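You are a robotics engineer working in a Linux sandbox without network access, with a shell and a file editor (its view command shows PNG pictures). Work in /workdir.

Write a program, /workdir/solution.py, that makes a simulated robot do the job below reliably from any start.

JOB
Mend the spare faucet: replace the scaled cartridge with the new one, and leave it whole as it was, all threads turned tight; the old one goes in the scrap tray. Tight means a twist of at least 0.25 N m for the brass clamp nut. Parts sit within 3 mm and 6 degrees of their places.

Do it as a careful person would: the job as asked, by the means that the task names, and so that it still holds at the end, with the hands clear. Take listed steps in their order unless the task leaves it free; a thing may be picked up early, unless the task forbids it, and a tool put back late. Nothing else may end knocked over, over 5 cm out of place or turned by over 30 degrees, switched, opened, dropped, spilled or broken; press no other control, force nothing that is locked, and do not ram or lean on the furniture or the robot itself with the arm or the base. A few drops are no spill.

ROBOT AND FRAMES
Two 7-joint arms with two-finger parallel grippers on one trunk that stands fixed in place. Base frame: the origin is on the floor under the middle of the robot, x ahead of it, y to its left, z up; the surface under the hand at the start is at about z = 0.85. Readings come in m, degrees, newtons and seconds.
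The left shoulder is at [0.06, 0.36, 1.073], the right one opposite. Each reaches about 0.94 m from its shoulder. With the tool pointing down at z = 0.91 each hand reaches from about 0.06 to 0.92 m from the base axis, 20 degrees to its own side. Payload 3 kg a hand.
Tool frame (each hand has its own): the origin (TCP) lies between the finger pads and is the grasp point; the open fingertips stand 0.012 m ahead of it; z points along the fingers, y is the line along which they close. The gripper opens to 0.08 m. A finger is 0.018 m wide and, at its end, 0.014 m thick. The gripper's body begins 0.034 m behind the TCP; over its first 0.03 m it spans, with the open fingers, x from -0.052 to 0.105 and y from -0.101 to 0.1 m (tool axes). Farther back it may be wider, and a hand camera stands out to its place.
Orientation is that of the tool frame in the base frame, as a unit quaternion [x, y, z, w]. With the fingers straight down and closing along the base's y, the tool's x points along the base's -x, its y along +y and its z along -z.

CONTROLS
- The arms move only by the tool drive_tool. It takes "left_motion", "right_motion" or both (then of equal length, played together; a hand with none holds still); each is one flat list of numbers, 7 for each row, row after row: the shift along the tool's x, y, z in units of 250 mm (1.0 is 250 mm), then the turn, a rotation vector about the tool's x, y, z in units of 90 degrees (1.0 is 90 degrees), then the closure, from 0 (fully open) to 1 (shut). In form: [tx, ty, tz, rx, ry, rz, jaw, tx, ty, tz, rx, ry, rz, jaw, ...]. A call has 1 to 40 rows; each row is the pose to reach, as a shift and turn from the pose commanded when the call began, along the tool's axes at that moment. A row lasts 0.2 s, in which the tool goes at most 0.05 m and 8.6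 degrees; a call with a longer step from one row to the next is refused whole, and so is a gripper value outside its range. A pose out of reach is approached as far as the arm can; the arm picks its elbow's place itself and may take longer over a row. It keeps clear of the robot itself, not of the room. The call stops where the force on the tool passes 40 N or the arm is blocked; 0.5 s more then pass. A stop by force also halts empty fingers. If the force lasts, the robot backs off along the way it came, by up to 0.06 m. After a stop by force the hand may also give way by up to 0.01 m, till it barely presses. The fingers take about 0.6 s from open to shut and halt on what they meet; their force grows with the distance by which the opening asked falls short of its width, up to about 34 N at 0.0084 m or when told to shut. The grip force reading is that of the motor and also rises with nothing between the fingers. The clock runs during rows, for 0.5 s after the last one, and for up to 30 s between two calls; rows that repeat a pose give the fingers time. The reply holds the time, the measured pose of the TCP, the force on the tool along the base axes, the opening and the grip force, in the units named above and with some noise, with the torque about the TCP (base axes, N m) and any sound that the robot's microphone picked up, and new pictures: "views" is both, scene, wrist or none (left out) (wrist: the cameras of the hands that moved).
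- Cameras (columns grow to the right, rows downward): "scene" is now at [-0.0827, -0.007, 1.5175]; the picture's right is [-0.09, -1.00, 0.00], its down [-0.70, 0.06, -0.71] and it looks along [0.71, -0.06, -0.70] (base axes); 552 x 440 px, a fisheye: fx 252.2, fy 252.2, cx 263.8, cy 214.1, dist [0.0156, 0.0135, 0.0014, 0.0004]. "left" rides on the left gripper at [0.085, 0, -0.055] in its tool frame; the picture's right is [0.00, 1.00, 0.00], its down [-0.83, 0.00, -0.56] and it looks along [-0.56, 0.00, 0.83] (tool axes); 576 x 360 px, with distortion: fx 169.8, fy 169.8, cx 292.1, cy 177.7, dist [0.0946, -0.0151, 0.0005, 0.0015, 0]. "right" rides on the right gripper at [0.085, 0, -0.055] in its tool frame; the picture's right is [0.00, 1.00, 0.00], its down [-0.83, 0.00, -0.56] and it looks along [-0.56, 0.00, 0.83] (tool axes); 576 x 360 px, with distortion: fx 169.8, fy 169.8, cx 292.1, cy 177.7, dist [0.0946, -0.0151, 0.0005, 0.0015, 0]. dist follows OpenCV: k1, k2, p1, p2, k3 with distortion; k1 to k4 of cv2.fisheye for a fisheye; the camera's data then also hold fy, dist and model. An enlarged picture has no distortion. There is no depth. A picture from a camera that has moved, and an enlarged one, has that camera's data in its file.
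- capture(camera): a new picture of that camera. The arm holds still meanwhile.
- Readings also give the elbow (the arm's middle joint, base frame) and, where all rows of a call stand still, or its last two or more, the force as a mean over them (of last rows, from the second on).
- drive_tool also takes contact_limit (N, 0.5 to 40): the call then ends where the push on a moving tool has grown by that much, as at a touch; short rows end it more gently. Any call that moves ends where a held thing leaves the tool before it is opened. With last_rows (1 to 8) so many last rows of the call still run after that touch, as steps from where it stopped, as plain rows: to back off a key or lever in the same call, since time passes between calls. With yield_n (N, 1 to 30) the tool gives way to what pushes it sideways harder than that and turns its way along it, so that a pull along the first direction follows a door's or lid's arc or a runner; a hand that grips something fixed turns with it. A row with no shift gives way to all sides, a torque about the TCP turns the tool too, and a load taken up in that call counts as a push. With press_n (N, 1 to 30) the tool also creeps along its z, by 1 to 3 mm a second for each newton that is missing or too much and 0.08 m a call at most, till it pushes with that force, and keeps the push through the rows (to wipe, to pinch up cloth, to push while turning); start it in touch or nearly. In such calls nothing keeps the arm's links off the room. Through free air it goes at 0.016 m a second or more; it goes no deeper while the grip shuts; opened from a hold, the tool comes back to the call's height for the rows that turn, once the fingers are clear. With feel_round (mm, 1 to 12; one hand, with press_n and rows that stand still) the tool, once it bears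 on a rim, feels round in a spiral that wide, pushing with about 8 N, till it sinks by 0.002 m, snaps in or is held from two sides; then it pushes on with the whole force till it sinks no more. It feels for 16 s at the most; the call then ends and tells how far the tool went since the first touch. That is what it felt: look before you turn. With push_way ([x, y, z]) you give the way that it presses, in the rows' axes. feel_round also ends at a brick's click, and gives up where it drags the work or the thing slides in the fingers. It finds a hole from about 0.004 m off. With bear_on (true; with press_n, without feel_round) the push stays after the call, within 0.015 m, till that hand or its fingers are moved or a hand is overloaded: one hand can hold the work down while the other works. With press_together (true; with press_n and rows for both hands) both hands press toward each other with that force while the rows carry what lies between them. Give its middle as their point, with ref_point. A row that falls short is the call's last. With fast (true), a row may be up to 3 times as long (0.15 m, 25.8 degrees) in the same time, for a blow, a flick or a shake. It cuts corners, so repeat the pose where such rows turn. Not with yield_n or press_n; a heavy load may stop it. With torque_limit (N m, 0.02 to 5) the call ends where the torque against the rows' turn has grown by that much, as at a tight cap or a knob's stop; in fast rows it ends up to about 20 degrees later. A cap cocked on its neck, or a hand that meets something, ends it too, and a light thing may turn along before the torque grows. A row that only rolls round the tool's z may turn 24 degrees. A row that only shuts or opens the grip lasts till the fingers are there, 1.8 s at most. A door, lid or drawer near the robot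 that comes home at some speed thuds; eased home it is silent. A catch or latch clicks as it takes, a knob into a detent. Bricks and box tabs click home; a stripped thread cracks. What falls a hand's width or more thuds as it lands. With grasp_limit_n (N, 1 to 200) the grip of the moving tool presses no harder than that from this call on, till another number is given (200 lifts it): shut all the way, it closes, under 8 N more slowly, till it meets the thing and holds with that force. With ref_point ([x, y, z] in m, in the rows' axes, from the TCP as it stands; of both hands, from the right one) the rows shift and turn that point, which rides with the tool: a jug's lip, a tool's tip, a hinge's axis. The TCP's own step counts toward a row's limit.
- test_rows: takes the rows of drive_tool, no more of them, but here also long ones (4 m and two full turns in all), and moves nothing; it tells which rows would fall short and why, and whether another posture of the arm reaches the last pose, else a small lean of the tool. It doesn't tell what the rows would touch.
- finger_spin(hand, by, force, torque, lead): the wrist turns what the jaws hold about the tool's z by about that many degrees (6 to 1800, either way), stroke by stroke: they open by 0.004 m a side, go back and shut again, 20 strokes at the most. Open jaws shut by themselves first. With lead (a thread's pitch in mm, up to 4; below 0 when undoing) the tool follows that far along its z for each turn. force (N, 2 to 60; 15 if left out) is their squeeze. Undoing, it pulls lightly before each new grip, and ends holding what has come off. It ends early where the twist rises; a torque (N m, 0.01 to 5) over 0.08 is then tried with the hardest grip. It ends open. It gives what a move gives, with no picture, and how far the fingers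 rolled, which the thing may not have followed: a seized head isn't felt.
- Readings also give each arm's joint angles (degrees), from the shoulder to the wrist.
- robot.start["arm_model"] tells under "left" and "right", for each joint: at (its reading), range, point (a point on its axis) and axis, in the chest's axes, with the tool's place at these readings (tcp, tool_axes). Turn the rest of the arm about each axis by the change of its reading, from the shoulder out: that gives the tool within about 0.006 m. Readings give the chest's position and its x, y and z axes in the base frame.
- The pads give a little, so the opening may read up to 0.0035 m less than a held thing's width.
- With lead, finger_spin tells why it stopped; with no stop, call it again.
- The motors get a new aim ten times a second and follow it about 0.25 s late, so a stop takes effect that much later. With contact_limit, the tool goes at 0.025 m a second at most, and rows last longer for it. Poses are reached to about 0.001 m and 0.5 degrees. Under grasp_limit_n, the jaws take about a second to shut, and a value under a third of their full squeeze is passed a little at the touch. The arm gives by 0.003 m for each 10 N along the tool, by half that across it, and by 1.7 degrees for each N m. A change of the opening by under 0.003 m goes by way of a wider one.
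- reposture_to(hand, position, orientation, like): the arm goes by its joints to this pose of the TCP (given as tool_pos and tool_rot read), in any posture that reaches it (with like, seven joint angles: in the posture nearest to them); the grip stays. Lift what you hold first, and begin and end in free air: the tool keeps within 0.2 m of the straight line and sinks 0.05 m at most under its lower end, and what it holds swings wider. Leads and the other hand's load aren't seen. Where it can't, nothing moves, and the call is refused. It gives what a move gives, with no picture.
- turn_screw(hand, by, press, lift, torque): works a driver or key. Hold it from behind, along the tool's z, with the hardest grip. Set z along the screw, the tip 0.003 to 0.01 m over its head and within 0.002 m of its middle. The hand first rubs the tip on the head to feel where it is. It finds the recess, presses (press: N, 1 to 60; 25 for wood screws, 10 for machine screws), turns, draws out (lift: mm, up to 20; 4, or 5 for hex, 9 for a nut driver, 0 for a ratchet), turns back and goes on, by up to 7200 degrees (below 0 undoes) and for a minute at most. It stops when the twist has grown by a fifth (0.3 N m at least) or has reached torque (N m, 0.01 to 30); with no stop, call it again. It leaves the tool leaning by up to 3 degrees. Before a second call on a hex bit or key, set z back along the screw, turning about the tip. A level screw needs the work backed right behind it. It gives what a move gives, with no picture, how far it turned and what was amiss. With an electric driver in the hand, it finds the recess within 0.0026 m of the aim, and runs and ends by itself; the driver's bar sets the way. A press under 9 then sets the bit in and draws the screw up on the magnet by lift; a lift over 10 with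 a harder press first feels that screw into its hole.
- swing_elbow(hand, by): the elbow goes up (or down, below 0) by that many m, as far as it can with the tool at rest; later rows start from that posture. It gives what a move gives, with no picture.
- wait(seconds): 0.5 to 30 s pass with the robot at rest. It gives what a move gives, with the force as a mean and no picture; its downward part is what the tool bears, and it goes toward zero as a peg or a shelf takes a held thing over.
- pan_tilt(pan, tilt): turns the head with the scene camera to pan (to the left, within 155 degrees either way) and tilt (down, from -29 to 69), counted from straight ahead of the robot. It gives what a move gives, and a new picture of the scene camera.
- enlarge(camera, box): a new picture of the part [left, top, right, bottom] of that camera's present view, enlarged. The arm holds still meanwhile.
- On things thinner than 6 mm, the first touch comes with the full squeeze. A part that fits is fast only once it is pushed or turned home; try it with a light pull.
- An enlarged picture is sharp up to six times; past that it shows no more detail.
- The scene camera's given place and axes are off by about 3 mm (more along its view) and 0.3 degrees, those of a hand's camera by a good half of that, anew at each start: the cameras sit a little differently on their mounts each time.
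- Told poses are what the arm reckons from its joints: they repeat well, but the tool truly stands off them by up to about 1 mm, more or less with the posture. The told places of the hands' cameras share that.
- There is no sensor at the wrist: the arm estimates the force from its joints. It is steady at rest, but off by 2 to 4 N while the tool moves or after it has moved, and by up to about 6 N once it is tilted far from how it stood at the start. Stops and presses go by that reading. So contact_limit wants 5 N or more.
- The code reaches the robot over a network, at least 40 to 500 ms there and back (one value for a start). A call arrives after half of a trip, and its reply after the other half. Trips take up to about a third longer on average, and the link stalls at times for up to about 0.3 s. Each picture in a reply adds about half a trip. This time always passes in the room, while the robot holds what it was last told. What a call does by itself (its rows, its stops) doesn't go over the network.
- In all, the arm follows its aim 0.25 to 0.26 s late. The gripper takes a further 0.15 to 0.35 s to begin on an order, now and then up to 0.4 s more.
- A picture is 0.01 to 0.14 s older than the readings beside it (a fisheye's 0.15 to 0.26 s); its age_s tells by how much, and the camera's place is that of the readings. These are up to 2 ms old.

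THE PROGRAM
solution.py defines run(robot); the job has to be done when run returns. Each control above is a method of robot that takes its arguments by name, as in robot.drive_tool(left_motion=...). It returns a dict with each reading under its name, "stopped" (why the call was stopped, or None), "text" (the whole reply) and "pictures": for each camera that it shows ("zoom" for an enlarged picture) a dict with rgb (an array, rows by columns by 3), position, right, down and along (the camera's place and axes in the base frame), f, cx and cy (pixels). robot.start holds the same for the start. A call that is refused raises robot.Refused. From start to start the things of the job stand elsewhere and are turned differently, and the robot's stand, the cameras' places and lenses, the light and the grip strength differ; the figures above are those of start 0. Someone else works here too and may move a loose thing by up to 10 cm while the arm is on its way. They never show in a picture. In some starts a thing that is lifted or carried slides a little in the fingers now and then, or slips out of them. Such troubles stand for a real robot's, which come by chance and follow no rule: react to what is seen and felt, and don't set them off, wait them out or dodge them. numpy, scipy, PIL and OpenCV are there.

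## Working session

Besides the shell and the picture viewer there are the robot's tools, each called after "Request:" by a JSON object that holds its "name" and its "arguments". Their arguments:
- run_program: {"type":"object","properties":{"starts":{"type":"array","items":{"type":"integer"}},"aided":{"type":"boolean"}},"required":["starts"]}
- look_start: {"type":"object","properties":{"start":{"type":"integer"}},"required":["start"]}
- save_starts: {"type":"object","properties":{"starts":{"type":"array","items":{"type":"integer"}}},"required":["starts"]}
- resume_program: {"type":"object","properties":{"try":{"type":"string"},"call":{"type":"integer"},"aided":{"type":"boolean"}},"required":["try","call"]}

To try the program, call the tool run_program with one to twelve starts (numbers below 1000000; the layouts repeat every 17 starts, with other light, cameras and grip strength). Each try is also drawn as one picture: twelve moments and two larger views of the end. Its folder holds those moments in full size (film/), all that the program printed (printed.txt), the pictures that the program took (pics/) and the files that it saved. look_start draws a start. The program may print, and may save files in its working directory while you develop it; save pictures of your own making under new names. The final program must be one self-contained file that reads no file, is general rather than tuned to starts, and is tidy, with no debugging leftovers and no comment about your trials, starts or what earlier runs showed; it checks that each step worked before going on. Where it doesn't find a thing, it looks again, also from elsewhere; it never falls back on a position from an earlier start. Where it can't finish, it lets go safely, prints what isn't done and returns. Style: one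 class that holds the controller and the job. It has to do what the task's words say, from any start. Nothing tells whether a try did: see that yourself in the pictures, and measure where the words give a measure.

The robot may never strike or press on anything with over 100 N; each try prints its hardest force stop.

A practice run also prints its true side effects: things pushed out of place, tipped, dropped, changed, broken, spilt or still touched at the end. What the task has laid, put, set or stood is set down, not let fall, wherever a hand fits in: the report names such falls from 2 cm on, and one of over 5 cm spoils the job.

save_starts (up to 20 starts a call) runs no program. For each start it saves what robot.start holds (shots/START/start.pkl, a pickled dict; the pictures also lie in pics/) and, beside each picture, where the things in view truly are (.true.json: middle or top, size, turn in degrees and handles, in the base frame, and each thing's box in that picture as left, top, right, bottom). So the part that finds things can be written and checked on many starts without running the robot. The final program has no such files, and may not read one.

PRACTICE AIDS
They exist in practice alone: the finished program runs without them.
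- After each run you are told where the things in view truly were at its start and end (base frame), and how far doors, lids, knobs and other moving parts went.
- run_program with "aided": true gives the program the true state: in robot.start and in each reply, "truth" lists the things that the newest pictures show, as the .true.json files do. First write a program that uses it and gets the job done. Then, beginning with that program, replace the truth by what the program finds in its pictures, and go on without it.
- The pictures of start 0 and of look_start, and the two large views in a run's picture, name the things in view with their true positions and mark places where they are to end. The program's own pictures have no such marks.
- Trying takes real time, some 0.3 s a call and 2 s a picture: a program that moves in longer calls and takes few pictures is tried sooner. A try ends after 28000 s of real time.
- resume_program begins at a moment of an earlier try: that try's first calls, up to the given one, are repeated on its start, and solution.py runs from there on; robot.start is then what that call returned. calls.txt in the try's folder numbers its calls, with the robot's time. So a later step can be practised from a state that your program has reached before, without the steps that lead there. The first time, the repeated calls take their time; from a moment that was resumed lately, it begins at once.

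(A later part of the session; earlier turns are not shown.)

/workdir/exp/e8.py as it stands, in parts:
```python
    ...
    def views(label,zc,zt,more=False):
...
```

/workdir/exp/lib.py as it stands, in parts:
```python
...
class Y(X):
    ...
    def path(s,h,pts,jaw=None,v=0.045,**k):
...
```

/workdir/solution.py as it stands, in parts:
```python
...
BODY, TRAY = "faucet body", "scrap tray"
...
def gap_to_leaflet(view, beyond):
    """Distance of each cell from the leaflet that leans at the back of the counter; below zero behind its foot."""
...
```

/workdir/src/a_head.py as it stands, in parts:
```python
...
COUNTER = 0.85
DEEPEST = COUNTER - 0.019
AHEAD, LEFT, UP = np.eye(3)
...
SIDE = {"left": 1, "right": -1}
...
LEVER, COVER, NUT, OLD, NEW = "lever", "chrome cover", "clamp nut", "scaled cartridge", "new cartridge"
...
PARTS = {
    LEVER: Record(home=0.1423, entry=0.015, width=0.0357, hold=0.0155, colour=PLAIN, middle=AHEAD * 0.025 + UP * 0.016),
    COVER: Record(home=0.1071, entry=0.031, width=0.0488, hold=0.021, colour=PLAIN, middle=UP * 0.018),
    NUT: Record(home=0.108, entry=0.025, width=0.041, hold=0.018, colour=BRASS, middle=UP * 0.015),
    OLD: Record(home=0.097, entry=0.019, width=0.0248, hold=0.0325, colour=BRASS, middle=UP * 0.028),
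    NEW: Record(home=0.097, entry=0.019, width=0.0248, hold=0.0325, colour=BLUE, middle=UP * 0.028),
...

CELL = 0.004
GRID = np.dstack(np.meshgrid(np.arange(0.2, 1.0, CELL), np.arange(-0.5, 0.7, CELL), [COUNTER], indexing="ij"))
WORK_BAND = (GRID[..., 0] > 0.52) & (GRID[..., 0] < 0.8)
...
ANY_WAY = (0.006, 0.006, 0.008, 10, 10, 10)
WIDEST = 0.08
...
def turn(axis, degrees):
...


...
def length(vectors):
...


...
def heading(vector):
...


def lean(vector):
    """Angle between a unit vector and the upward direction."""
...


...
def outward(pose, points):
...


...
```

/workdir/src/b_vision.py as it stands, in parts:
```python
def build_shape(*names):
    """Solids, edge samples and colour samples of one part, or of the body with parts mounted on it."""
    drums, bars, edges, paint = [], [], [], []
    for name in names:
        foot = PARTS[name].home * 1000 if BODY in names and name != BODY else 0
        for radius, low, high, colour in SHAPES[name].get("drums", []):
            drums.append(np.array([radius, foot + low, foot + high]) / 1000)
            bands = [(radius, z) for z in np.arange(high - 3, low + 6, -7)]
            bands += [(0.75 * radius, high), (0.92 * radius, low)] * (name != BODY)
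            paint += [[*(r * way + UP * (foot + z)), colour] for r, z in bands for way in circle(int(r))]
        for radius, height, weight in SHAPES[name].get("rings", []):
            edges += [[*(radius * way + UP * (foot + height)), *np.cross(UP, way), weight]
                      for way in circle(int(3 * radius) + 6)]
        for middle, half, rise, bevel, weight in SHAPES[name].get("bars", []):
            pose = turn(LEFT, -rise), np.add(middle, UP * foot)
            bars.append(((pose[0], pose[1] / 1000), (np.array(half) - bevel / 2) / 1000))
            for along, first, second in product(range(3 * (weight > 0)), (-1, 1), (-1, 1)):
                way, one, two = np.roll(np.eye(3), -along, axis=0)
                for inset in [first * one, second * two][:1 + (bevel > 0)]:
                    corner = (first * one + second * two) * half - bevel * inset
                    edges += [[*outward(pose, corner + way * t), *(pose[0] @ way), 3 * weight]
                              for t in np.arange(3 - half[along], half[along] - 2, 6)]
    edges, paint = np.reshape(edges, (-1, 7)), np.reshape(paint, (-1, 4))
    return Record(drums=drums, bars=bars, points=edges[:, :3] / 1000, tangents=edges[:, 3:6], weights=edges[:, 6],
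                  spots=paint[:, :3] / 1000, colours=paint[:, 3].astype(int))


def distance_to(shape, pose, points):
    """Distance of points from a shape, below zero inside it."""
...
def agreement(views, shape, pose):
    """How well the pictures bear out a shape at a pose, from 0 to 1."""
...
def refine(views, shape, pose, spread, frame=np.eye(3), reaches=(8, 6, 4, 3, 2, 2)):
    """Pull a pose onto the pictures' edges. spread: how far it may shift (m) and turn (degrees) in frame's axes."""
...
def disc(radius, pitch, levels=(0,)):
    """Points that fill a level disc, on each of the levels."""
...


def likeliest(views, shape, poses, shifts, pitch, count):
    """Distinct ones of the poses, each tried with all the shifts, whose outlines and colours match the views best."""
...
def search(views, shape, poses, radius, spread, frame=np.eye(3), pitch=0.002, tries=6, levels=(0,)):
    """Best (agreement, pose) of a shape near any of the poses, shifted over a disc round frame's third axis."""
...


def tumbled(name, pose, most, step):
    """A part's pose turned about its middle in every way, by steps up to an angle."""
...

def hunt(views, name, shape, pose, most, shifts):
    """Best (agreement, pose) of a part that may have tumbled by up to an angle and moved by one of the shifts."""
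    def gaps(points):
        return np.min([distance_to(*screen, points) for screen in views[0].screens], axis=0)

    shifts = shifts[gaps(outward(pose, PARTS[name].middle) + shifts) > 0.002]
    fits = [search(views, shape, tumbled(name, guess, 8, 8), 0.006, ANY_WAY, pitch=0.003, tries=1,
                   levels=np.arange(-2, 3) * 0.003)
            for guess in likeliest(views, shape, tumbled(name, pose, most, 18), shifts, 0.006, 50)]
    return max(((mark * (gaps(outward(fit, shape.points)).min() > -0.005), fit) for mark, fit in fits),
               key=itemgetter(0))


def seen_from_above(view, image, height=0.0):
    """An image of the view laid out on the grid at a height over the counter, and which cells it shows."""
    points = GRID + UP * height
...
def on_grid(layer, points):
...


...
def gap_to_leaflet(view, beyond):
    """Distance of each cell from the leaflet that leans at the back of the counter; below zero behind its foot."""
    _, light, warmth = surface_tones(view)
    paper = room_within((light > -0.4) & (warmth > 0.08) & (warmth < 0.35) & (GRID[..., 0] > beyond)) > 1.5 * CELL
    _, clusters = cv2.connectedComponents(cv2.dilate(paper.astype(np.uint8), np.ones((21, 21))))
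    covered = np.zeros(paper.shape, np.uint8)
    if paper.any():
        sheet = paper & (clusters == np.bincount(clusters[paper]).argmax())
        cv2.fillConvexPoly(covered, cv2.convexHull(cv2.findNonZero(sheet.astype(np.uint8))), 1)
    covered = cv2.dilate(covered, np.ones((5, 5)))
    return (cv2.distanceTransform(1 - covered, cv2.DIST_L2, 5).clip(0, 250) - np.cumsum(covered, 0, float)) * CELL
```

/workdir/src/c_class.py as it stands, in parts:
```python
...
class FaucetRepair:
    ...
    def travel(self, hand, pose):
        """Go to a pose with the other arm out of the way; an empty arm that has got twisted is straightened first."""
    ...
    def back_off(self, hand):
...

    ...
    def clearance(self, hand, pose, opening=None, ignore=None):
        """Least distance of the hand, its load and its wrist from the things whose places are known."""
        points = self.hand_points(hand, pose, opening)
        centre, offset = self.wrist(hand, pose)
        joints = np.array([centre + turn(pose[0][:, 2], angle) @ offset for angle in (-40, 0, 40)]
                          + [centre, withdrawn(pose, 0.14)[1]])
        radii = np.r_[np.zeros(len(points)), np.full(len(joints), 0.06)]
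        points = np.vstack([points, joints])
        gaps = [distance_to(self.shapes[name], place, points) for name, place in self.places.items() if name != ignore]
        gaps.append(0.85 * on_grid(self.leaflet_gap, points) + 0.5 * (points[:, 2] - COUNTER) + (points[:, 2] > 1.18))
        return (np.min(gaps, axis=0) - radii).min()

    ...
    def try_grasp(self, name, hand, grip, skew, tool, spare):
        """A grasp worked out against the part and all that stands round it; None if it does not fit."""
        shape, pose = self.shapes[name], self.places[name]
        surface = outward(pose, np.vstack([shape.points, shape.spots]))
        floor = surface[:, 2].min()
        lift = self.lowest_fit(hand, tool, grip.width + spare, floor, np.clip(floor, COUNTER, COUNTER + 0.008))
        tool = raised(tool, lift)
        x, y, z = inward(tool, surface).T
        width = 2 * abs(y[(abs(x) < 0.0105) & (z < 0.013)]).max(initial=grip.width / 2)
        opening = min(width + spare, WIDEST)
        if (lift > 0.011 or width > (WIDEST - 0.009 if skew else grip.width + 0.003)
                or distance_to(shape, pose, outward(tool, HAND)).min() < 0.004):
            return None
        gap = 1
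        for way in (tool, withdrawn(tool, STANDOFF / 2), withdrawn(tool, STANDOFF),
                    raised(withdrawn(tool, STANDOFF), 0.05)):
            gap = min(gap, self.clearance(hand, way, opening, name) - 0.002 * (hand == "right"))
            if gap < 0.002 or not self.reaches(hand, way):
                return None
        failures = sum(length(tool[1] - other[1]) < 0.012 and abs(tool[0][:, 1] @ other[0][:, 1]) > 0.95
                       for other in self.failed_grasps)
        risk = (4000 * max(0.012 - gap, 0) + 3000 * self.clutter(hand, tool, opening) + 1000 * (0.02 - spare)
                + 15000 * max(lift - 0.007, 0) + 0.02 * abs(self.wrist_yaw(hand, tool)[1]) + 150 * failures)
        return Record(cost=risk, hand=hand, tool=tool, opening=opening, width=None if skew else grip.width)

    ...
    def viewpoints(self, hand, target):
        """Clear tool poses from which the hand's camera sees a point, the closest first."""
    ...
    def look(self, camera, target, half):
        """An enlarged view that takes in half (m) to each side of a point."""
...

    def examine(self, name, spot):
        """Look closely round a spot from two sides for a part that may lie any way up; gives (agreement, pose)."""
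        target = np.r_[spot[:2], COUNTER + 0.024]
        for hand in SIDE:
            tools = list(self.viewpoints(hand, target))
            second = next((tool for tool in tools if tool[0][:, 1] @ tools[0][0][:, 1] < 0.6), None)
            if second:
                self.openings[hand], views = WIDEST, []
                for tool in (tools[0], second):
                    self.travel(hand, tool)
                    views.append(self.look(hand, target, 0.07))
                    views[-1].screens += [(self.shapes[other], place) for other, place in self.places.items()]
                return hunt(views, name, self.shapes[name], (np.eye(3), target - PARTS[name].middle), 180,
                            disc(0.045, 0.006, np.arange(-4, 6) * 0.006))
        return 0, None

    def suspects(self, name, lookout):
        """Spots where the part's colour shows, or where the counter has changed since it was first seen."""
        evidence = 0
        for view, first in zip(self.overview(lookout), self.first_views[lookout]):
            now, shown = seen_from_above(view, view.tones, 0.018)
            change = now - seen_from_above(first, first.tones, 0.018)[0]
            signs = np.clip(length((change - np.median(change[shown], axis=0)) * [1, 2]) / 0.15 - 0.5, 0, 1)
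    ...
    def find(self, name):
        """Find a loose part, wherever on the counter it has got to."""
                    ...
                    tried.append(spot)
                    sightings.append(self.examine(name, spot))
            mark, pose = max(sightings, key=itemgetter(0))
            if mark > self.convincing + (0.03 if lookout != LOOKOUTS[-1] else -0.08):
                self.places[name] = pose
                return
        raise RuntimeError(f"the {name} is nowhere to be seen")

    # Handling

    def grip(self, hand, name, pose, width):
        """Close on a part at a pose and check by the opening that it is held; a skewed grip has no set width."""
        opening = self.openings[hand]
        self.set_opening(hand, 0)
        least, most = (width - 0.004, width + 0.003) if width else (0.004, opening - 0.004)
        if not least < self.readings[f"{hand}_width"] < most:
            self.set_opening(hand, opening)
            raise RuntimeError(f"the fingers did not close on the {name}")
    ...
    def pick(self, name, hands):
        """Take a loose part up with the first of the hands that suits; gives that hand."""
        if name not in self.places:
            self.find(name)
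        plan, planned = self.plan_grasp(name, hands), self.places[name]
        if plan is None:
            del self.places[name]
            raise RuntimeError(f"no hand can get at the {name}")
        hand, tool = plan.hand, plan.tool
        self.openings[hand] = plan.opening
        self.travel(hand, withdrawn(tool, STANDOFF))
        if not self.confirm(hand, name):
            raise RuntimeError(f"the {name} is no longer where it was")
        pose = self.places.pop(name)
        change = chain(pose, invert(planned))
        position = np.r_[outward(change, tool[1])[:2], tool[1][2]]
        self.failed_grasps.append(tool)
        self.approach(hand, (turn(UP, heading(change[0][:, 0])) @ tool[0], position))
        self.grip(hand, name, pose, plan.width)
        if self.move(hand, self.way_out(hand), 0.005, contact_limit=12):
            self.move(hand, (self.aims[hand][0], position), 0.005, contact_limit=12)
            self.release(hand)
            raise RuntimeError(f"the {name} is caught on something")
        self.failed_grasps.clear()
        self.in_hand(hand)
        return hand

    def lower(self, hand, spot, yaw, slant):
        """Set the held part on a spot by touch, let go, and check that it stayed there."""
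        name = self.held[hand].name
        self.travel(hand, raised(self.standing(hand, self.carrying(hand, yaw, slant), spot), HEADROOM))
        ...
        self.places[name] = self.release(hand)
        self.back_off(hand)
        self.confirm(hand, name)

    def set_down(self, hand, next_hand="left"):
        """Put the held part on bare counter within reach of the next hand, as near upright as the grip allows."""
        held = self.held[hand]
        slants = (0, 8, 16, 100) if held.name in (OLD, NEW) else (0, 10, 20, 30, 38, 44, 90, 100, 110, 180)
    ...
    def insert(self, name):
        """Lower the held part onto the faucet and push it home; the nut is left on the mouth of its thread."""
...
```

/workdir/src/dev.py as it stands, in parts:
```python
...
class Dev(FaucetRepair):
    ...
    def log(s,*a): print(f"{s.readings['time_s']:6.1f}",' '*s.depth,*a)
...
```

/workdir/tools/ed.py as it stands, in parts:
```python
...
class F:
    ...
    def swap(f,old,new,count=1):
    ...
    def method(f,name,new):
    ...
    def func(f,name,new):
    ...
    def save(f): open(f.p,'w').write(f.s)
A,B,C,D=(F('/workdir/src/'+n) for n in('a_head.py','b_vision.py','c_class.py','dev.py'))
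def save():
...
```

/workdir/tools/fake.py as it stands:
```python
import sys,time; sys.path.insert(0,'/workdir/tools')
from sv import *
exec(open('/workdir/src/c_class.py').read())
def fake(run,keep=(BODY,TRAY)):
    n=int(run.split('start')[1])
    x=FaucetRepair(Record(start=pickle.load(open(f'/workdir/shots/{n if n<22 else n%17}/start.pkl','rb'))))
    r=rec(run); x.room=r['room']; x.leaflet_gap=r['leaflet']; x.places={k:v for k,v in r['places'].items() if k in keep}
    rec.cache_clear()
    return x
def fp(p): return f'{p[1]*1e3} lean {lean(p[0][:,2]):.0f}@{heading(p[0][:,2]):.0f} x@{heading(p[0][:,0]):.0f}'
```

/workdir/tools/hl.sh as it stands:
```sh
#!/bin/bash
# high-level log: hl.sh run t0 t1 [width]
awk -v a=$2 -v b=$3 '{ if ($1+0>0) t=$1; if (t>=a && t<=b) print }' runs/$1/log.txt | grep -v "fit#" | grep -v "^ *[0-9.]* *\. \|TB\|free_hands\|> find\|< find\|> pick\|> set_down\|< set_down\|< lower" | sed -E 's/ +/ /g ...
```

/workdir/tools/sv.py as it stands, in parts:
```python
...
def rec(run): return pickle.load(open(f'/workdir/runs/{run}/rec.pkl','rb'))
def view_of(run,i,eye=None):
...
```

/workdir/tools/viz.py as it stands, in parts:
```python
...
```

```bash
cd /workdir
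cat tools/t_hunt.py; cat tools/sv.py | head -40; grep -h "< examine" runs/024_start*/log.txt | awk '{print}' | sed 's/  */ /g' | cut -c1-170 | grep -v "(0\.[0-3]\|(0," | grep -i "cartridge" | head -60
```

```text
# offline: general hunt on the recorded examine views
import sys,re,glob,time; sys.path.insert(0,'/workdir/tools')
from sv import *
from multiprocessing import Pool
cv2.setNumThreads(1)
TN={LEVER:'faucet lever',COVER:'chrome cover',NUT:'brass clamp nut',OLD:'scaled cartridge',NEW:'cartridge'}
def cases(pat):
    out=[]
    for f in sorted(glob.glob(f'/workdir/runs/{pat}*/log.txt')):
        run=f.split('/')[-2]; cur=None; seen=set()
        for l in open(f):
            m=re.search(r'> examine (.*) \[(.*)\]',l)
            if m: cur=[m[1],np.array(m[2].split(),float)/1e3,[]]
            m=re.search(r'fit#\d+ v\[(.*?)\]',l)
            if m and cur: cur[2]+= [int(i) for i in m[1].split(',') if int(i) not in cur[2]]
            if '< examine' in l and cur:
                m=re.search(r'TRUE \[(.*?)\] tilt (\d+)',l)
                if m and len(cur[2])>1:
                    t=np.array(m[1].split(),float)/1e3; near=length((t-cur[1])[:2])<.045
                    key=(cur[0],tuple(t) if near else tuple(np.round(cur[1][:2]/.06)))
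                    if key not in seen: out.append((run,cur[0],cur[1],cur[2][:2],t,int(m[2]),near,'True' in l))
                    seen.add(key)
                cur=None
    return out
def one(c):
    run,name,spot,ids,t,tilt,near,was=c
    vs=[view_of(run,i) for i in ids]; sh=build_shape(name); t0=time.process_time()
    mark,p=hunt(vs,name,sh,(np.eye(3),np.r_[spot[:2],COUNTER]-PARTS[name].middle),180,disc(.042,.006,np.arange(0,.055,.006)))
    rec.cache_clear()
    return mark,p,time.process_time()-t0
if __name__=='__main__':
    cs=cases(sys.argv[1]); far=[c for c in cs if not c[6] and c[1] in(LEVER,COVER)]; cs=[c for c in cs if c[6]]+far[::2]
    if len(sys.argv)>3: cs=[cs[int(i)] for i in sys.argv[3:]]
    with Pool(int(sys.argv[2])) as P: rs=P.map(one,cs,1)
    pickle.dump((cs,rs),open('/tmp/hunt.pkl','wb'))
    for i,(c,(mark,p,dt)) in enumerate(zip(cs,rs)):
        err=length(outward(p,PARTS[c[1]].middle)-c[4])*1e3; ok=err<10 and abs(lean(p[0][:,2])-c[5])<8
        if len(sys.argv)>3 or c[6] and (not ok or mark<.58) or not c[6] and mark>.42: print(i,c[0],c[1],c[3],'near' if c[6] else 'far',c[7],f'{mark:.2f} err {err:.0f} lean {lean(p[0][:,2]):.0f}/{c[5]} cpu {dt:.0f}')
    print('near',sum(c[6] for c in cs),'cpu',{n:round(np.mean([r[2] for c,r in zip(cs,rs) if c[1]==n]),1) for n in {c[1] for c in cs}})
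# sv.py out cols scale run:v12 run:f7 ...   (views or fits from rec.pkl)
import sys; sys.path[:0]=['/workdir/tools']
from viz import *
import functools
@functools.cache
def rec(run): return pickle.load(open(f'/workdir/runs/{run}/rec.pkl','rb'))
def view_of(run,i,eye=None):
    e=rec(run)['views'][i]; v=make_view(e['pic'],e['eye'] if eye is None else eye,e['cast'],e['screens']); v.tool=e['tool']; v.pic=e['pic']; v.e=e; return v
def show(spec):
    run,k=spec.split(':'); run=run.replace('s','_start'); n=int(k[1:])
    if k[0]=='v': return [draw(rec(run)['views'][n]['pic'],None,None,None,spec+' '+rec(run)['views'][n]['by'])]
    f=rec(run)['fits'][n]
    return [draw(rec(run)['views'][i]['pic'],view_of(run,i,e),f['shape'],f['pose'],f"{spec} {f['mark']:.2f}") for i,e in zip(f['views'],f['eyes'])]
if __name__=='__main__':
    ims=[cv2.resize(i,(576,358)) if i.shape[0]<400 else np.pad(cv2.resize(i,(358,358)),((0,0),(0,218),(0,0))) for s in sys.argv[4:] for i in show(s)]
    mont(ims,sys.argv[1],int(sys.argv[2]),float(sys.argv[3]))
 63.4 < examine new cartridge (0.7626, [472.8 -66.7 849.9] lean 0.2@139 x@0.0) cpu 2.6 TRUE [472. -66. 880.] tilt 0 yaw -41.0 z [0.85, 0.91]
 493.2 < examine scaled cartridge (0.7182, [443.7 -68. 862.4] lean 91.3@99 x@9.2) cpu 2.3 TRUE [438. -39. 863.] tilt 90 yaw 10.0 z [0.849, 0.876]
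 578.4 < examine new cartridge (0.6826, [516.4 6.3 863.4] lean 92.0@113 x@23.2) cpu 2.3 TRUE [505. 34. 863.] tilt 90 yaw -157.0 z [0.845, 0.88]
 72.5 < examine new cartridge (0.754, [586.9 -83.4 849.7] lean 0.3@-109 x@-0.0) cpu 2.8 TRUE [587. -84. 880.] tilt 0 yaw 96.0 z [0.85, 0.91]
 561.7 < examine scaled cartridge (0.6801, [548.4 -66.8 863.9] lean 92.4@130 x@41.7) cpu 2.5 TRUE [530. -44. 863.] tilt 90 yaw 42.0 z [0.848, 0.877]
 662.0 < examine new cartridge (0.6566, [623.5 -96. 863.4] lean 92.3@-17 x@79.6) cpu 2.5 TRUE [ 652. -105. 863.] tilt 90 yaw 72.0 z [0.846, 0.879]
 762.3 < examine new cartridge (0.7983, [489.2 308.5 850.2] lean 0.1@45 x@0.0) cpu 2.7 TRUE [490. 309. 880.] tilt 0 yaw 5.0 z [0.85, 0.91]
 57.2 < examine new cartridge (0.797, [385.5 148.5 856.2] lean 0.1@-136 x@-0.0) cpu 2.5 TRUE [385. 148. 886.] tilt 0 yaw -13.0 z [0.856, 0.916]
 386.6 < examine scaled cartridge (0.7338, [617.6 74.9 877.3] lean 3.3@-23 x@0.1) cpu 2.3 TRUE [619. 73. 907.] tilt 4 yaw -69.0 z [0.876, 0.938]
 454.0 < examine scaled cartridge (0.8366, [630.6 68.3 913.1] lean 179.2@-113 x@0.0) cpu 2.4 TRUE [630. 67. 906.] tilt 0 yaw -77.0 z [0.876, 0.937]
 490.9 < examine scaled cartridge (0.835, [630.4 68.2 913.3] lean 179.2@-124 x@-0.0) cpu 2.3 TRUE [630. 67. 906.] tilt 0 yaw -77.0 z [0.876, 0.937]
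 527.9 < examine scaled cartridge (0.78, [630.3 68. 877. ] lean 0.1@-84 x@0.0) cpu 2.3 TRUE [630. 67. 906.] tilt 0 yaw -77.0 z [0.876, 0.937]
 613.2 < examine new cartridge (0.6601, [551.8 284.2 860.5] lean 64.9@-31 x@25.3) cpu 2.3 TRUE [575. 269. 874.] tilt 63 yaw -83.0 z [0.845, 0.902]
 62.8 < examine new cartridge (0.6928, [332.2 -31.7 850. ] lean 0.2@29 x@0.0) cpu 2.5 TRUE [332. -32. 880.] tilt 0 yaw -152.0 z [0.85, 0.91]
 647.1 < examine scaled cartridge (0.598, [ 492.7 -163.7 861.5] lean 89.3@-52 x@37.6) cpu 2.6 TRUE [ 511. -188. 863.] tilt 90 yaw -141.0 z [0.847, 0.878]
 693.6 < examine scaled cartridge (0.4673, [ 494. -166.1 864.3] lean 95.2@-51 x@43.1) cpu 2.6 TRUE [ 511. -188. 863.] tilt 90 yaw -141.0 z [0.847, 0.878]
 700.6 < examine scaled cartridge (0.5507, [ 493.8 -165.8 864.2] lean 95.1@-50 x@44.0) cpu 2.6 TRUE [ 511. -188. 863.] tilt 90 yaw -141.0 z [0.847, 0.878]
 775.0 < examine scaled cartridge (0.5905, [ 492.7 -163.8 861.6] lean 89.3@-52 x@37.7) cpu 2.4 TRUE [ 511. -188. 863.] tilt 90 yaw -141.0 z [0.847, 0.878]
 821.8 < examine scaled cartridge (0.6129, [ 492.4 -163.7 862.5] lean 89.5@-51 x@38.3) cpu 2.4 TRUE [ 511. -188. 863.] tilt 90 yaw -141.0 z [0.847, 0.878]
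 904.6 < examine new cartridge (0.6023, [466.3 28.5 867.4] lean 102.7@120 x@37.0) cpu 2.3 TRUE [450. 53. 863.] tilt 90 yaw -143.0 z [0.845, 0.88]
 940.0 < examine new cartridge (0.595, [466.8 27.3 867.4] lean 102.6@119 x@35.6) cpu 2.5 TRUE [451. 53. 862.] tilt 90 yaw -144.0 z [0.845, 0.88]
 970.0 < examine new cartridge (0.5858, [466.6 27.4 866.9] lean 102.3@119 x@35.7) cpu 2.4 TRUE [451. 53. 862.] tilt 90 yaw -144.0 z [0.845, 0.88]
1000.1 < examine new cartridge (0.6088, [466.6 27.4 867.8] lean 102.8@119 x@35.8) cpu 2.4 TRUE [451. 53. 862.] tilt 90 yaw -144.0 z [0.845, 0.88]
 74.5 < examine new cartridge (0.837, [318.6 189. 856.1] lean 0.1@68 x@-0.0) cpu 2.7 TRUE [318. 189. 886.] tilt 0 yaw 43.0 z [0.856, 0.916]
 585.4 < examine scaled cartridge (0.5549, [ 621.5 -179.7 869.3] lean 97.7@-50 x@45.1) cpu 2.6 TRUE [ 640. -202. 867.] tilt 90 yaw -140.0 z [0.851, 0.882]
 627.2 < examine scaled cartridge (0.6699, [ 622.8 -181.3 866.7] lean 94.1@-48 x@44.7) cpu 2.7 TRUE [ 640. -202. 867.] tilt 90 yaw -140.0 z [0.851, 0.882]
 733.1 < examine new cartridge (0.7581, [412.4 169.9 868.1] lean 91.0@98 x@7.7) cpu 2.5 TRUE [408. 199. 869.] tilt 90 yaw 9.0 z [0.852, 0.885]
 780.7 < examine new cartridge (0.7633, [394.9 -18.2 849.7] lean 0.2@-175 x@-0.0) cpu 2.7 TRUE [395. -18. 880.] tilt 0 yaw 29.0 z [0.85, 0.91]
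 70.3 < examine new cartridge (0.7525, [623.3 219.2 850. ] lean 0.3@-120 x@-0.0) cpu 2.6 TRUE [623. 220. 880.] tilt 0 yaw 57.0 z [0.85, 0.91]
1373.4 < examine scaled cartridge (0.6766, [701.5 1.7 890. ] lean 92.0@-99 x@-9.3) cpu 2.3 TRUE [697. -27. 889.] tilt 90 yaw -9.0 z [0.872, 0.906]
1476.9 < examine new cartridge (0.7925, [666.1 109. 855.8] lean 34.8@97 x@2.2) cpu 2.2 TRUE [664. 126. 881.] tilt 35 yaw 55.0 z [0.846, 0.915]
 69.5 < examine new cartridge (0.7735, [426.2 196.6 855.9] lean 0.3@-140 x@-0.0) cpu 2.6 TRUE [426. 197. 886.] tilt 0 yaw -169.0 z [0.856, 0.916]
 564.3 < examine scaled cartridge (0.6386, [725.9 233.1 862.8] lean 90.3@-84 x@6.1) cpu 2.4 TRUE [729. 204. 863.] tilt 90 yaw 5.0 z [0.848, 0.877]
 604.4 < examine scaled cartridge (0.6468, [725.9 233. 863.1] lean 90.4@-84 x@6.2) cpu 2.5 TRUE [729. 204. 863.] tilt 90 yaw 5.0 z [0.848, 0.877]
 646.0 < examine scaled cartridge (0.6414, [725.8 233.1 862.8] lean 90.6@-84 x@6.2) cpu 2.5 TRUE [729. 204. 863.] tilt 90 yaw 5.0 z [0.848, 0.877]
 688.9 < examine scaled cartridge (0.6487, [726. 233.1 862.8] lean 90.6@-84 x@6.1) cpu 2.4 TRUE [729. 204. 863.] tilt 90 yaw 5.0 z [0.848, 0.877]
 753.2 < examine new cartridge (0.599, [476.1 198.8 868.1] lean 95.5@75 x@-16.9) cpu 2.3 TRUE [484. 228. 863.] tilt 90 yaw -14.0 z [0.845, 0.88]
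 860.9 < examine new cartridge (0.6525, [370.6 26.4 863.2] lean 90.8@161 x@72.9) cpu 2.2 TRUE [343. 37. 863.] tilt 90 yaw 70.0 z [0.845, 0.88]
 61.9 < examine new cartridge (0.7494, [420. 9.4 850. ] lean 0.6@176 x@-0.0) cpu 2.6 TRUE [419. 10. 880.] tilt 0 yaw -131.0 z [0.85, 0.91]
 604.3 < examine scaled cartridge (0.6855, [659.6 86.3 888.8] lean 89.5@-137 x@-46.8) cpu 2.1 TRUE [637. 66. 889.] tilt 90 yaw -47.0 z [0.871, 0.907]
 663.1 < examine scaled cartridge (0.673, [ 714.3 -232.6 868.2] lean 90.6@-160 x@-72.0) cpu 2.5 TRUE [ 687. -243. 866.] tilt 90 yaw -70.0 z [0.852, 0.881]
 704.8 < examine new cartridge (0.4383, [548.7 69. 878.5] lean 113.6@59 x@-42.9) cpu 2.6 TRUE [556. 79. 870.] tilt 73 yaw 74.0 z [0.849, 0.892]
 791.4 < examine new cartridge (0.5748, [551.2 68.3 877.9] lean 114.4@64 x@-39.4) cpu 2.5 TRUE [556. 79. 870.] tilt 73 yaw 74.0 z [0.849, 0.892]
 844.5 < examine new cartridge (0.5181, [551.4 67.9 877.9] lean 114.1@64 x@-34.6) cpu 2.4 TRUE [556. 79. 870.] tilt 73 yaw 74.0 z [0.849, 0.892]
 933.8 < examine new cartridge (0.4771, [549.5 68.3 878.3] lean 113.2@61 x@-40.9) cpu 2.3 TRUE [556. 79. 870.] tilt 73 yaw 74.0 z [0.849, 0.892]
```

```bash
cd /workdir/tools; cat > t_lie.py <<'E'
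import sys,re,glob,time; sys.path.insert(0,'/workdir/tools')
from sv import *
from multiprocessing import Pool
cv2.setNumThreads(1)
def cases(pat):
    out=[]
    for f in sorted(glob.glob(f'/workdir/runs/{pat}*/log.txt')):
        run=f.split('/')[-2]; last=None
        for l in open(f):
            m=re.search(r'> examine (.*) \[(.*)\]',l)
            if m: name,spot=m[1],np.array(m[2].split(),float)/1e3
            m=re.search(r'hunt#(\d+)',l)
            if m: last=int(m[1])
            m=re.search(r'< examine .*TRUE \[(.*?)\] tilt (\d+) yaw (\S+)',l)
            if m and last is not None:
                t=np.array(m[1].split(),float)/1e3
                if length((t-spot)[:2])<.045 and '(0, None' not in l: out.append((run,name,spot,last,t,int(m[2]),float(m[3])))
    return out
def one(c):
    run,name,spot,k,t,tilt,yaw=c
    f=rec(run)['fits'][k]; vs=[view_of(run,i) for i in f['views']]; sh=build_shape(name); rec.cache_clear()
    p=f['pose']; res=[(f['mark'],p)]
    res.append(search(vs,sh,tumbled(name,p,16,4),0.006,ANY_WAY,pitch=0.002,tries=12,levels=np.arange(-3,4)*0.002))
    R=turn(UP,heading(p[0][:,2]))@turn(LEFT,90); tp=(R,t-R@UP*.03)
    q=refine(vs,sh,tp,(.003,.003,.0005,0.1,0.1,5),reaches=(4,3,2,2)); res.append((agreement(vs,sh,q),q))
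    return res
if __name__=='__main__':
    cs=[c for c in cases('024') if c[1] in(OLD,NEW) and c[5]==90]
    with Pool(2) as P: rs=P.map(one,cs,1)
    for c,r in zip(cs,rs): print(c[0],c[1][:3],c[3],*[f'| {m:.2f} lean {lean(p[0][:,2]):5.1f} dz {(outward(p,UP*.03)-c[4])[2]*1e3:4.1f}' for m,p in r])
E
time python3 t_lie.py
```

```text
024_start19 sca 64 | 0.72 lean  91.3 dz -1.2 | 0.73 lean  89.8 dz -1.5 | 0.61 lean  90.0 dz -0.2
024_start19 new 75 | 0.68 lean  92.0 dz -0.6 | 0.70 lean  91.7 dz -0.7 | 0.65 lean  90.0 dz -0.2
024_start22 sca 71 | 0.68 lean  92.4 dz -0.4 | 0.69 lean  92.4 dz -0.4 | 0.63 lean  90.0 dz  0.1
024_start22 new 82 | 0.66 lean  92.3 dz -0.8 | 0.66 lean  92.3 dz -0.8 | 0.61 lean  90.0 dz -0.2
024_start24 new 95 | 0.13 lean  68.8 dz 19.1 | 0.16 lean  55.2 dz 13.8 | 0.00 lean  90.0 dz  0.0
024_start24 new 107 | 0.21 lean   6.6 dz 20.6 | 0.22 lean   5.5 dz 23.8 | 0.00 lean  90.0 dz  0.0
024_start24 new 121 | 0.11 lean  49.9 dz 24.3 | 0.13 lean  39.4 dz 19.4 | 0.00 lean  90.0 dz  0.0
024_start25 sca 89 | 0.60 lean  89.3 dz -1.1 | 0.64 lean  89.4 dz -0.8 | 0.57 lean  90.0 dz -0.1
024_start25 sca 95 | 0.47 lean  95.2 dz -1.4 | 0.60 lean  89.3 dz -0.4 | 0.55 lean  90.0 dz  0.0
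024_start25 sca 104 | 0.59 lean  89.3 dz -1.0 | 0.61 lean  89.3 dz -1.0 | 0.63 lean  90.0 dz  0.0
024_start25 sca 110 | 0.61 lean  89.5 dz -0.3 | 0.61 lean  89.5 dz -0.3 | 0.56 lean  90.0 dz  0.0
024_start25 new 121 | 0.60 lean 102.7 dz -2.2 | 0.68 lean  91.9 dz -1.5 | 0.30 lean  90.0 dz  0.0
024_start25 new 127 | 0.60 lean 102.6 dz -1.1 | 0.69 lean  92.0 dz -0.4 | 0.44 lean  90.0 dz  0.0
024_start25 new 133 | 0.59 lean 102.3 dz -1.5 | 0.66 lean  91.9 dz -0.7 | 0.45 lean  90.0 dz -0.1
024_start25 new 139 | 0.61 lean 102.8 dz -0.8 | 0.68 lean  92.0 dz -0.0 | 0.46 lean  90.0 dz  0.0
024_start26 sca 70 | 0.55 lean  97.7 dz -1.7 | 0.64 lean  87.9 dz -0.8 | 0.61 lean  90.0 dz -0.5
024_start26 sca 73 | 0.67 lean  94.1 dz -2.4 | 0.67 lean  94.1 dz -2.4 | 0.64 lean  90.0 dz -0.2
024_start26 new 85 | 0.76 lean  91.0 dz -1.5 | 0.76 lean  90.7 dz -1.5 | 0.56 lean  90.0 dz -0.0
024_start27 sca 147 | 0.68 lean  92.0 dz -0.1 | 0.68 lean  92.0 dz -0.0 | 0.68 lean  90.0 dz  0.0
024_start29 sca 66 | 0.64 lean  90.3 dz -0.3 | 0.67 lean  88.0 dz -1.0 | 0.58 lean  90.0 dz -0.0
024_start29 sca 72 | 0.65 lean  90.4 dz -0.2 | 0.65 lean  90.5 dz -0.2 | 0.67 lean  90.0 dz -0.2
024_start29 sca 78 | 0.64 lean  90.6 dz -0.5 | 0.67 lean  87.1 dz -1.9 | 0.64 lean  90.0 dz -0.2
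024_start29 sca 84 | 0.65 lean  90.6 dz -0.5 | 0.65 lean  90.6 dz -0.5 | 0.66 lean  90.0 dz -0.2
024_start29 new 92 | 0.60 lean  95.5 dz  2.2 | 0.70 lean  92.1 dz -0.8 | 0.63 lean  90.0 dz -0.0
024_start29 new 106 | 0.65 lean  90.8 dz -0.2 | 0.66 lean  91.0 dz -0.3 | 0.65 lean  90.0 dz -0.0
024_start30 sca 83 | 0.69 lean  89.5 dz  0.0 | 0.69 lean  88.9 dz  0.2 | 0.68 lean  90.0 dz  0.0
024_start30 sca 90 | 0.67 lean  90.6 dz  1.9 | 0.68 lean  90.3 dz  1.8 | 0.52 lean  90.0 dz  0.3
real	0m8.716s
user	0m12.993s
sys	0m1.444s
```

```bash
cd /workdir; tools/hl.sh 024_start25 640 880 190 | grep -v "^ *[0-9.]* *> " | grep -v "suspects\|< find \|< lower\|< set_down\|< pick\|free_hands\|hunt#" | head -40; tools/hl.sh 024_start29 560 600 190 | head -12;  python3 tools/sv.py v/a.png 4 0.7 024s25:f89 024s29:f66 024s30:f96 024s24:f95
```

```text
 647.1 < examine (0.598, [ 492.7 -163.7 861.5] lean 89.3@-52 x@37.6) TRUE [ 511. -188. 863.] tilt 90 yaw -141.0
 647.1 < plan_grasp cost=16.8 hand=right tool=[ 512.7 -189.3 866.2] lean 165.0@-52 x@-51.9 opening=0.0448 width=0.0248 TRUE [ 511. -188. 863.] tilt 90 yaw -141.0
 659.7 < confirm True TRUE [ 511. -188. 863.] tilt 90 yaw -141.0
 665.7 MOVED side plate [0.425, -0.28, 0.86] 0 -> [0.423, -0.276, 0.872] 14
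the fingers met something on their way in; taking the step up again
 667.5 MOVED side plate [0.423, -0.276, 0.872] 14 -> [0.423, -0.281, 0.86] 0
 679.2 < inspect TRUE [ 511. -188. 863.] tilt 90 yaw -141.0
 693.6 < examine (0.4673, [ 494. -166.1 864.3] lean 95.2@-51 x@43.1) TRUE [ 511. -188. 863.] tilt 90 yaw -141.0
 700.6 < examine (0.5507, [ 493.8 -165.8 864.2] lean 95.1@-50 x@44.0) TRUE [ 511. -188. 863.] tilt 90 yaw -141.0
 712.5 < examine (0.278, [646.5 -6.2 908.5] lean 119.1@-153 x@-116.6) TRUE [ 511. -188. 863.] tilt 90 yaw -141.0
 721.9 < examine (0.2689, [665.6 -25.8 887. ] lean 93.9@-64 x@29.4) TRUE [ 511. -188. 863.] tilt 90 yaw -141.0
 721.9 < plan_grasp cost=131.7 hand=right tool=[ 525.4 -203. 865.2] lean 170.0@-50 x@-49.6 opening=0.0298 width=0.0097 TRUE [ 511. -188. 863.] tilt 90 yaw -141.0
 734.5 < confirm True TRUE [ 511. -188. 863.] tilt 90 yaw -141.0
 738.9 MOVED side plate [0.423, -0.281, 0.86] 0 -> [0.424, -0.278, 0.872] 14
the fingers met something on their way in; taking the step up again
 740.7 MOVED side plate [0.424, -0.278, 0.872] 14 -> [0.423, -0.281, 0.86] 0
 752.4 < inspect TRUE [ 511. -188. 863.] tilt 90 yaw -141.0
 775.0 < examine (0.5905, [ 492.7 -163.8 861.6] lean 89.3@-52 x@37.7) TRUE [ 511. -188. 863.] tilt 90 yaw -141.0
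 775.0 < plan_grasp cost=166.8 hand=right tool=[ 512.8 -189.4 866.3] lean 165.0@-52 x@-51.8 opening=0.0448 width=0.0248 TRUE [ 511. -188. 863.] tilt 90 yaw -141.0
 787.8 < confirm True TRUE [ 511. -188. 863.] tilt 90 yaw -141.0
 793.8 MOVED side plate [0.423, -0.281, 0.86] 0 -> [0.421, -0.277, 0.871] 14
the fingers met something on their way in; taking the step up again
 795.6 MOVED side plate [0.421, -0.277, 0.871] 14 -> [0.421, -0.282, 0.86] 0
 807.5 < inspect TRUE [ 511. -188. 863.] tilt 90 yaw -141.0
 821.8 < examine (0.6129, [ 492.4 -163.7 862.5] lean 89.5@-51 x@38.3) TRUE [ 511. -188. 863.] tilt 90 yaw -141.0
 821.8 < plan_grasp cost=273.8 hand=right tool=[ 522.9 -202. 866.6] lean 170.0@-51 x@-51.4 opening=0.0298 width=0.0097 TRUE [ 511. -188. 863.] tilt 90 yaw -141.0
 834.9 < confirm True TRUE [ 511. -188. 863.] tilt 90 yaw -141.0
 843.8 < in_hand True [-46.6 1.2 -2.7] lean 96.7@-180 x@-85.0 
 843.8 < plan_set_down ([ 620. -238. 854.], 180, 100) 
 847.0 < in_hand True [-46.7 1.1 -2.6] lean 97.6@-180 x@-84.4 
 855.5 < confirm True TRUE [ 615. -238. 867.] tilt 90 yaw -90.0
 861.5 < scrap True TRUE [ 615. -238. 867.] tilt 90 yaw -90.0
 861.5 RESULT ok 261
 861.5 < plan_grasp new cost=1.069 hand=left tool=[332.3 -31.6 882.5] lean 179.8@164 x@74.3 opening=0.0448 width=0.0248 TRUE [332. -32. 880.] tilt 0 yaw -152.0
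 870.4 < confirm new True TRUE [332. -32. 880.] tilt 0 yaw -152.0
 878.2 < in_hand True [-1.6 0. 31.8] lean 2.2@-3 x@105.9 
 564.3 hunt#66 v[76, 77] 0.64 [725.9 233.1 862.8] lean 90.3@-84 x@6.1
 564.3 < examine (0.6386, [725.9 233.1 862.8] lean 90.3@-84 x@6.1) TRUE [729. 204. 863.] tilt 90 yaw 5.0
 564.3 < plan_grasp cost=362.8 hand=left tool=[729.1 203.3 866.7] lean 170.0@-9 x@171.1 opening=0.08 width=None TRUE [729. 204. 863.] tilt 90 yaw 5.0
 572.1 < confirm True TRUE [729. 204. 863.] tilt 90 yaw 5.0
the fingers met something on their way in; taking the step up again
 579.1 > scrap cartridge
 579.1 > inspect cartridge
 587.9 hunt#71 v[79, 80] 0.41 [ 569.8 245.2 1034.1] lean 148.7@-84 x@88.7
 587.9 < inspect TRUE [729. 204. 863.] tilt 90 yaw 5.0
 595.9 < suspects ([716. 184. 850.], [716. 236. 850.]) TRUE [729. 204. 863.] tilt 90 yaw 5.0
 595.9 > examine [716. 184. 850.]
```

View /workdir/v/a.png

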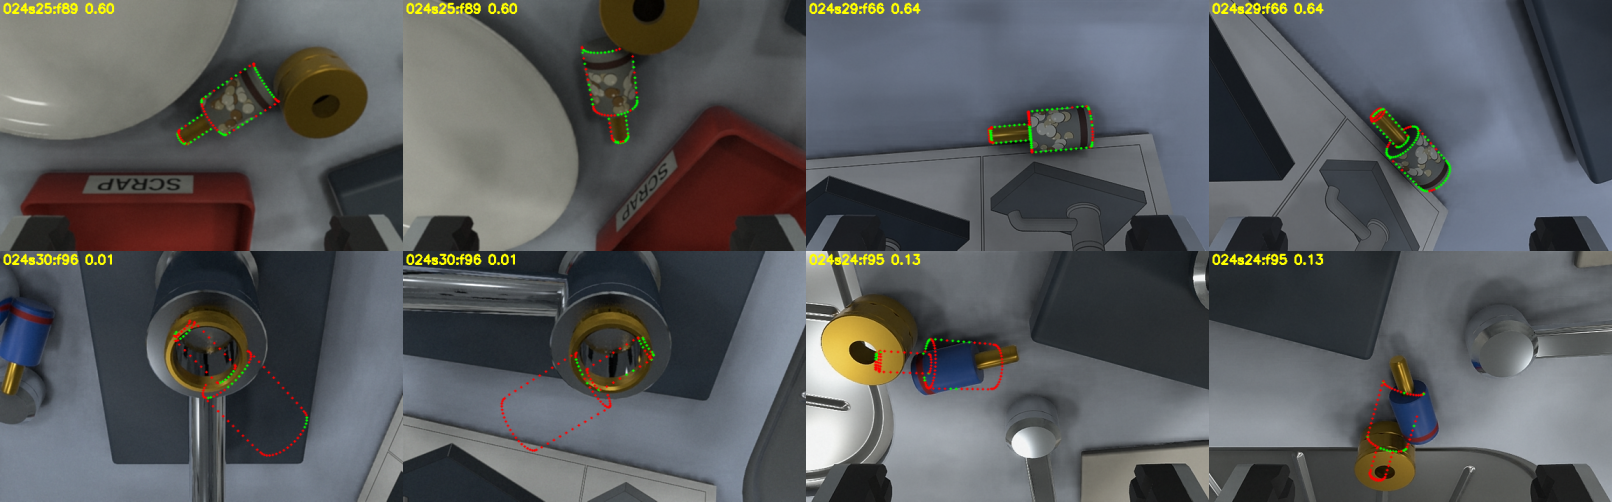

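```bash
cd /workdir; cp -r src /tmp/src_024; python3 - <<'E'
import sys; sys.path.insert(0,'tools')
from ed import *
B.func('hunt','''def hunt(views, name, shape, pose, most, shifts):
    """Best (agreement, pose) of a part that may have tumbled by up to an angle and moved by one of the shifts."""
    def gaps(points):
        return np.min([distance_to(*screen, points) for screen in views[0].screens], axis=0)

    def fit_near(guess, angle, step, tries):
        mark, fit = search(views, shape, tumbled(name, guess, angle, step), 0.006, ANY_WAY, pitch=0.003, tries=tries,
                           levels=np.arange(-2, 3) * 0.003)
        return mark * (gaps(outward(fit, shape.surface)).min() > -0.005), fit

    shifts = shifts[gaps(outward(pose, PARTS[name].middle) + shifts) > 0.002]
    guesses = likeliest(views, shape, tumbled(name, pose, most, 18), shifts, 0.006, 50)
    rough = max((fit_near(guess, 8, 8, 1) for guess in guesses), key=itemgetter(0))
    return max(rough, fit_near(rough[1], 15, 5, 16), key=itemgetter(0))
''')
B.swap('''                  spots=paint[:, :3] / 1000, colours=paint[:, 3].astype(int))''','''                  spots=paint[:, :3] / 1000, colours=paint[:, 3].astype(int),
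                  surface=np.vstack([edges[:, :3], paint[:, :3]]) / 1000)''')
B.swap('''    covered = cv2.dilate(covered, np.ones((5, 5)))
''','''    squared_off = cv2.dilate(covered, np.ones((1, 37))) * covered.any(0)
    covered = cv2.dilate(squared_off, np.ones((3, 7)))
''')
C.swap('''        surface = outward(pose, np.vstack([shape.points, shape.spots]))
        floor = surface[:, 2].min()
''','''        surface = outward(pose, shape.surface)
        floor = max(surface[:, 2].min(), COUNTER if on_grid(self.room, tool[1]) else DEEPEST)
''')
C.swap('''        failures = sum(length''','''        if any(self.clearance(hand, tool, closing, name) < 0 for closing in np.arange(grip.width, opening, 0.006)):
            return None
        failures = sum(length''')
C.swap('0.85 * on_grid(self.leaflet_gap, points) + 0.5 * (points[:, 2] - COUNTER) + (points[:, 2] > 1.18))','''LEAFLET_FACE @ [on_grid(self.leaflet_gap, points), points[:, 2] - COUNTER] + (points[:, 2] > 1.18))''')
A.swap('''CELL = 0.004
''','''LEAFLET_FACE = np.array([0.88, 0.47])
CELL = 0.004
''')
C.method('confirm','''    def forget(self, name):
        """Give up a loose part's known place, and keep it only as a hint where to look."""
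        place = self.places.pop(name)
        self.last_seen[name] = outward(place, PARTS[name].middle)
        return place

    def screens(self):
        return [(self.shapes[name], place) for name, place in self.places.items()]

    def confirm(self, hand, name):
        """Check from where the hand is that a loose part lies at its known place, and correct that place."""
        known = self.forget(name)
        view = self.look(hand, self.last_seen[name], 0.048)
        view.screens += self.screens()
        poses = [(turn(UP, yaw) @ known[0], known[1]) for yaw in (-6, 0, 6)]
        mark, pose = search([view], self.shapes[name], poses, 0.014,
                            (0.005, 0.005, 0.003 * (hand == "right"), 1, 1, 6))
        if mark > self.convincing - 0.1:
            self.places[name] = pose
        return name in self.places
''')
C.method('examine','''    def examine(self, name, spot):
        """Look closely round a spot from two sides for a part that may lie any way up; gives (agreement, pose)."""
        target = np.r_[spot[:2], COUNTER + 0.024]
        for hand in SIDE:
            tools = list(self.viewpoints(hand, target))
            seconds = [tool for most in (0.1, 0.6) for tool in tools if tool[0][:, 1] @ tools[0][0][:, 1] < most]
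            if not seconds:
                continue
            self.openings[hand], views = WIDEST, []
            for tool in (tools[0], seconds[0]):
                self.travel(hand, tool)
                views.append(self.look(hand, target, 0.07))
            for other in set(self.places) & set(PARTS):
                if (length(outward(self.places[other], PARTS[other].middle) - target) < 0.06
                        and search(views, self.shapes[other], [self.places[other]], 0.002, ANY_WAY)[0] < 0.3):
                    self.forget(other)
            for view in views:
                view.screens += self.screens()
            return hunt(views, name, self.shapes[name], (np.eye(3), target - PARTS[name].middle), 180,
                        disc(0.045, 0.006, np.arange(-4, 6) * 0.006))
        return 0, None
''')
C.swap('''    # Handling
''','''    def locate(self, name):
        """Find a loose part unless its place is known, and then any part that it has knocked aside."""
        known = set(self.places)
        if name not in known:
            self.find(name)
        for other in known - set(self.places):
            self.find(other)

    # Handling
''')
C.s=C.s.replace('''        if name not in self.places:
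            self.find(name)
''','''        self.locate(name)
''') if hasattr(C,'s') else None
save()
E
cat tools/ed.py; grep -n "self.find(name)\|self.locate" src/c_class.py
```

```text
import re
class F:
    def __init__(f,p): f.p=p; f.s=open(p).read()
    def swap(f,old,new,count=1):
        assert f.s.count(old)==count, (f.s.count(old),old)
        f.s=f.s.replace(old,new); return f
    def method(f,name,new):
        a=f.s.index(f'    def {name}(')
        m=re.search(r'\n\n    (def |# |@)|\n\n\ndef ',f.s[a:])
        f.s=f.s[:a]+new.strip('\n')+f.s[a+m.start():] if new else f.s[:a]+f.s[a+m.start()+2:]
        return f
    def func(f,name,new):
        a=f.s.index(f'\ndef {name}(')+1
        m=re.search(r'\n\n\n|\n\Z',f.s[a:])
        f.s=f.s[:a]+new.strip('\n')+f.s[a+m.start():] if new else f.s[:a]+f.s[a+m.end():]
        return f
    def save(f): open(f.p,'w').write(f.s)
A,B,C,D=(F('/workdir/src/'+n) for n in('a_head.py','b_vision.py','c_class.py','dev.py'))
def save():
    for f in (A,B,C,D): f.save()
585:            self.find(name)
615:        self.locate(name)
791:        self.locate(name)
822:        self.locate(name)
831:        self.locate(name)
```

```bash
cd /workdir; python3 - <<'E'
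import sys; sys.path.insert(0,'tools')
from ed import *
C.swap('''        self.back_off(hand)
        self.confirm(hand, name)
''','''        self.back_off(hand)
        if slant:
            self.forget(name)
        else:
            self.confirm(hand, name)
''')
C.swap('''"""Set the held part on a spot by touch, let go, and check that it stayed there."""''','''"""Set the held part on a spot by touch and let go; one that was set upright is checked to have stayed there."""''')
save()
E
sed -n '/def insert/,/def push/p' src/c_class.py | head -20; tools/mk.sh final; awk 'length>120{print FILENAME":"FNR": "length}' solution.py; cd tools; python3 - <<'E'
from fake import *
# leaflet map against the truth, and the marks of parts that stayed where they were in examine views
import glob,re
for run in ['024_start%d'%n for n in (19,22,24,25,26,27,29,30)]+['021_start%d'%n for n in (112,113,114,115,116)]:
    r=rec(run); t=r['views'][0]['truth']['faucet leaflet']
    L=gap_to_leaflet(view_of(run,0),r['places'][BODY][1][0]+.05)
    c=np.array(t['centre']); R=turn(UP,t['yaw']); u,w=R[:,0],R[:,1]
    foot=np.array([c+u*s-w*.0965 for s in np.linspace(-.21,.21,7)])
    side=np.array([c-u*.21+w*(-.0965+d) for d in (.03,.07,.13)])
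    print(run,np.round(on_grid(L,foot)*1e3),np.round(on_grid(L,side)*1e3),'old',np.round(on_grid(r['leaflet'],foot)*1e3))
    rec.cache_clear()
E
```

```text
    def insert(self, name):
        """Lower the held part onto the faucet and push it home; the nut is left on the mouth of its thread."""
        rest = THREAD_LENGTH * (name == NUT)
        for _ in range(3):
            yaw = heading(self.places[BODY][0][:, 0])
            top = self.home(name)[1] + UP * PARTS[name].entry
            self.travel("left", self.standing("left", self.carrying("left", yaw), top + UP * 0.05))
            mark, faucet = self.fit_faucet([self.look("left", top - UP * 0.008, 0.042)], self.shapes[BODY])
            if mark < self.convincing:
                raise RuntimeError("the faucet is no longer where it was")
            self.places[BODY] = faucet
            if not self.in_hand("left"):
                raise RuntimeError(f"the {name} is not seen between the fingers")
            held = self.held["left"].pose
            rotation = self.carrying("left", yaw)
            if name == LEVER:
                rotation = turn(UP, heading(faucet[0][:, 0]) - heading(rotation @ held[0][:, 0])) @ rotation
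            tool = rotation, self.home(name)[1] + UP * rest - rotation @ held[1]
            self.settle("left", raised(tool, PARTS[name].entry - rest + 0.008))
            self.snapped = False
solution.py:1012: 121
solution.py:1027: 121
solution.py:1117: 123
solution.py:1313: 121Traceback (most recent call last):
  File "<stdin>", line 5, in <module>
KeyError: 'faucet leaflet'
```

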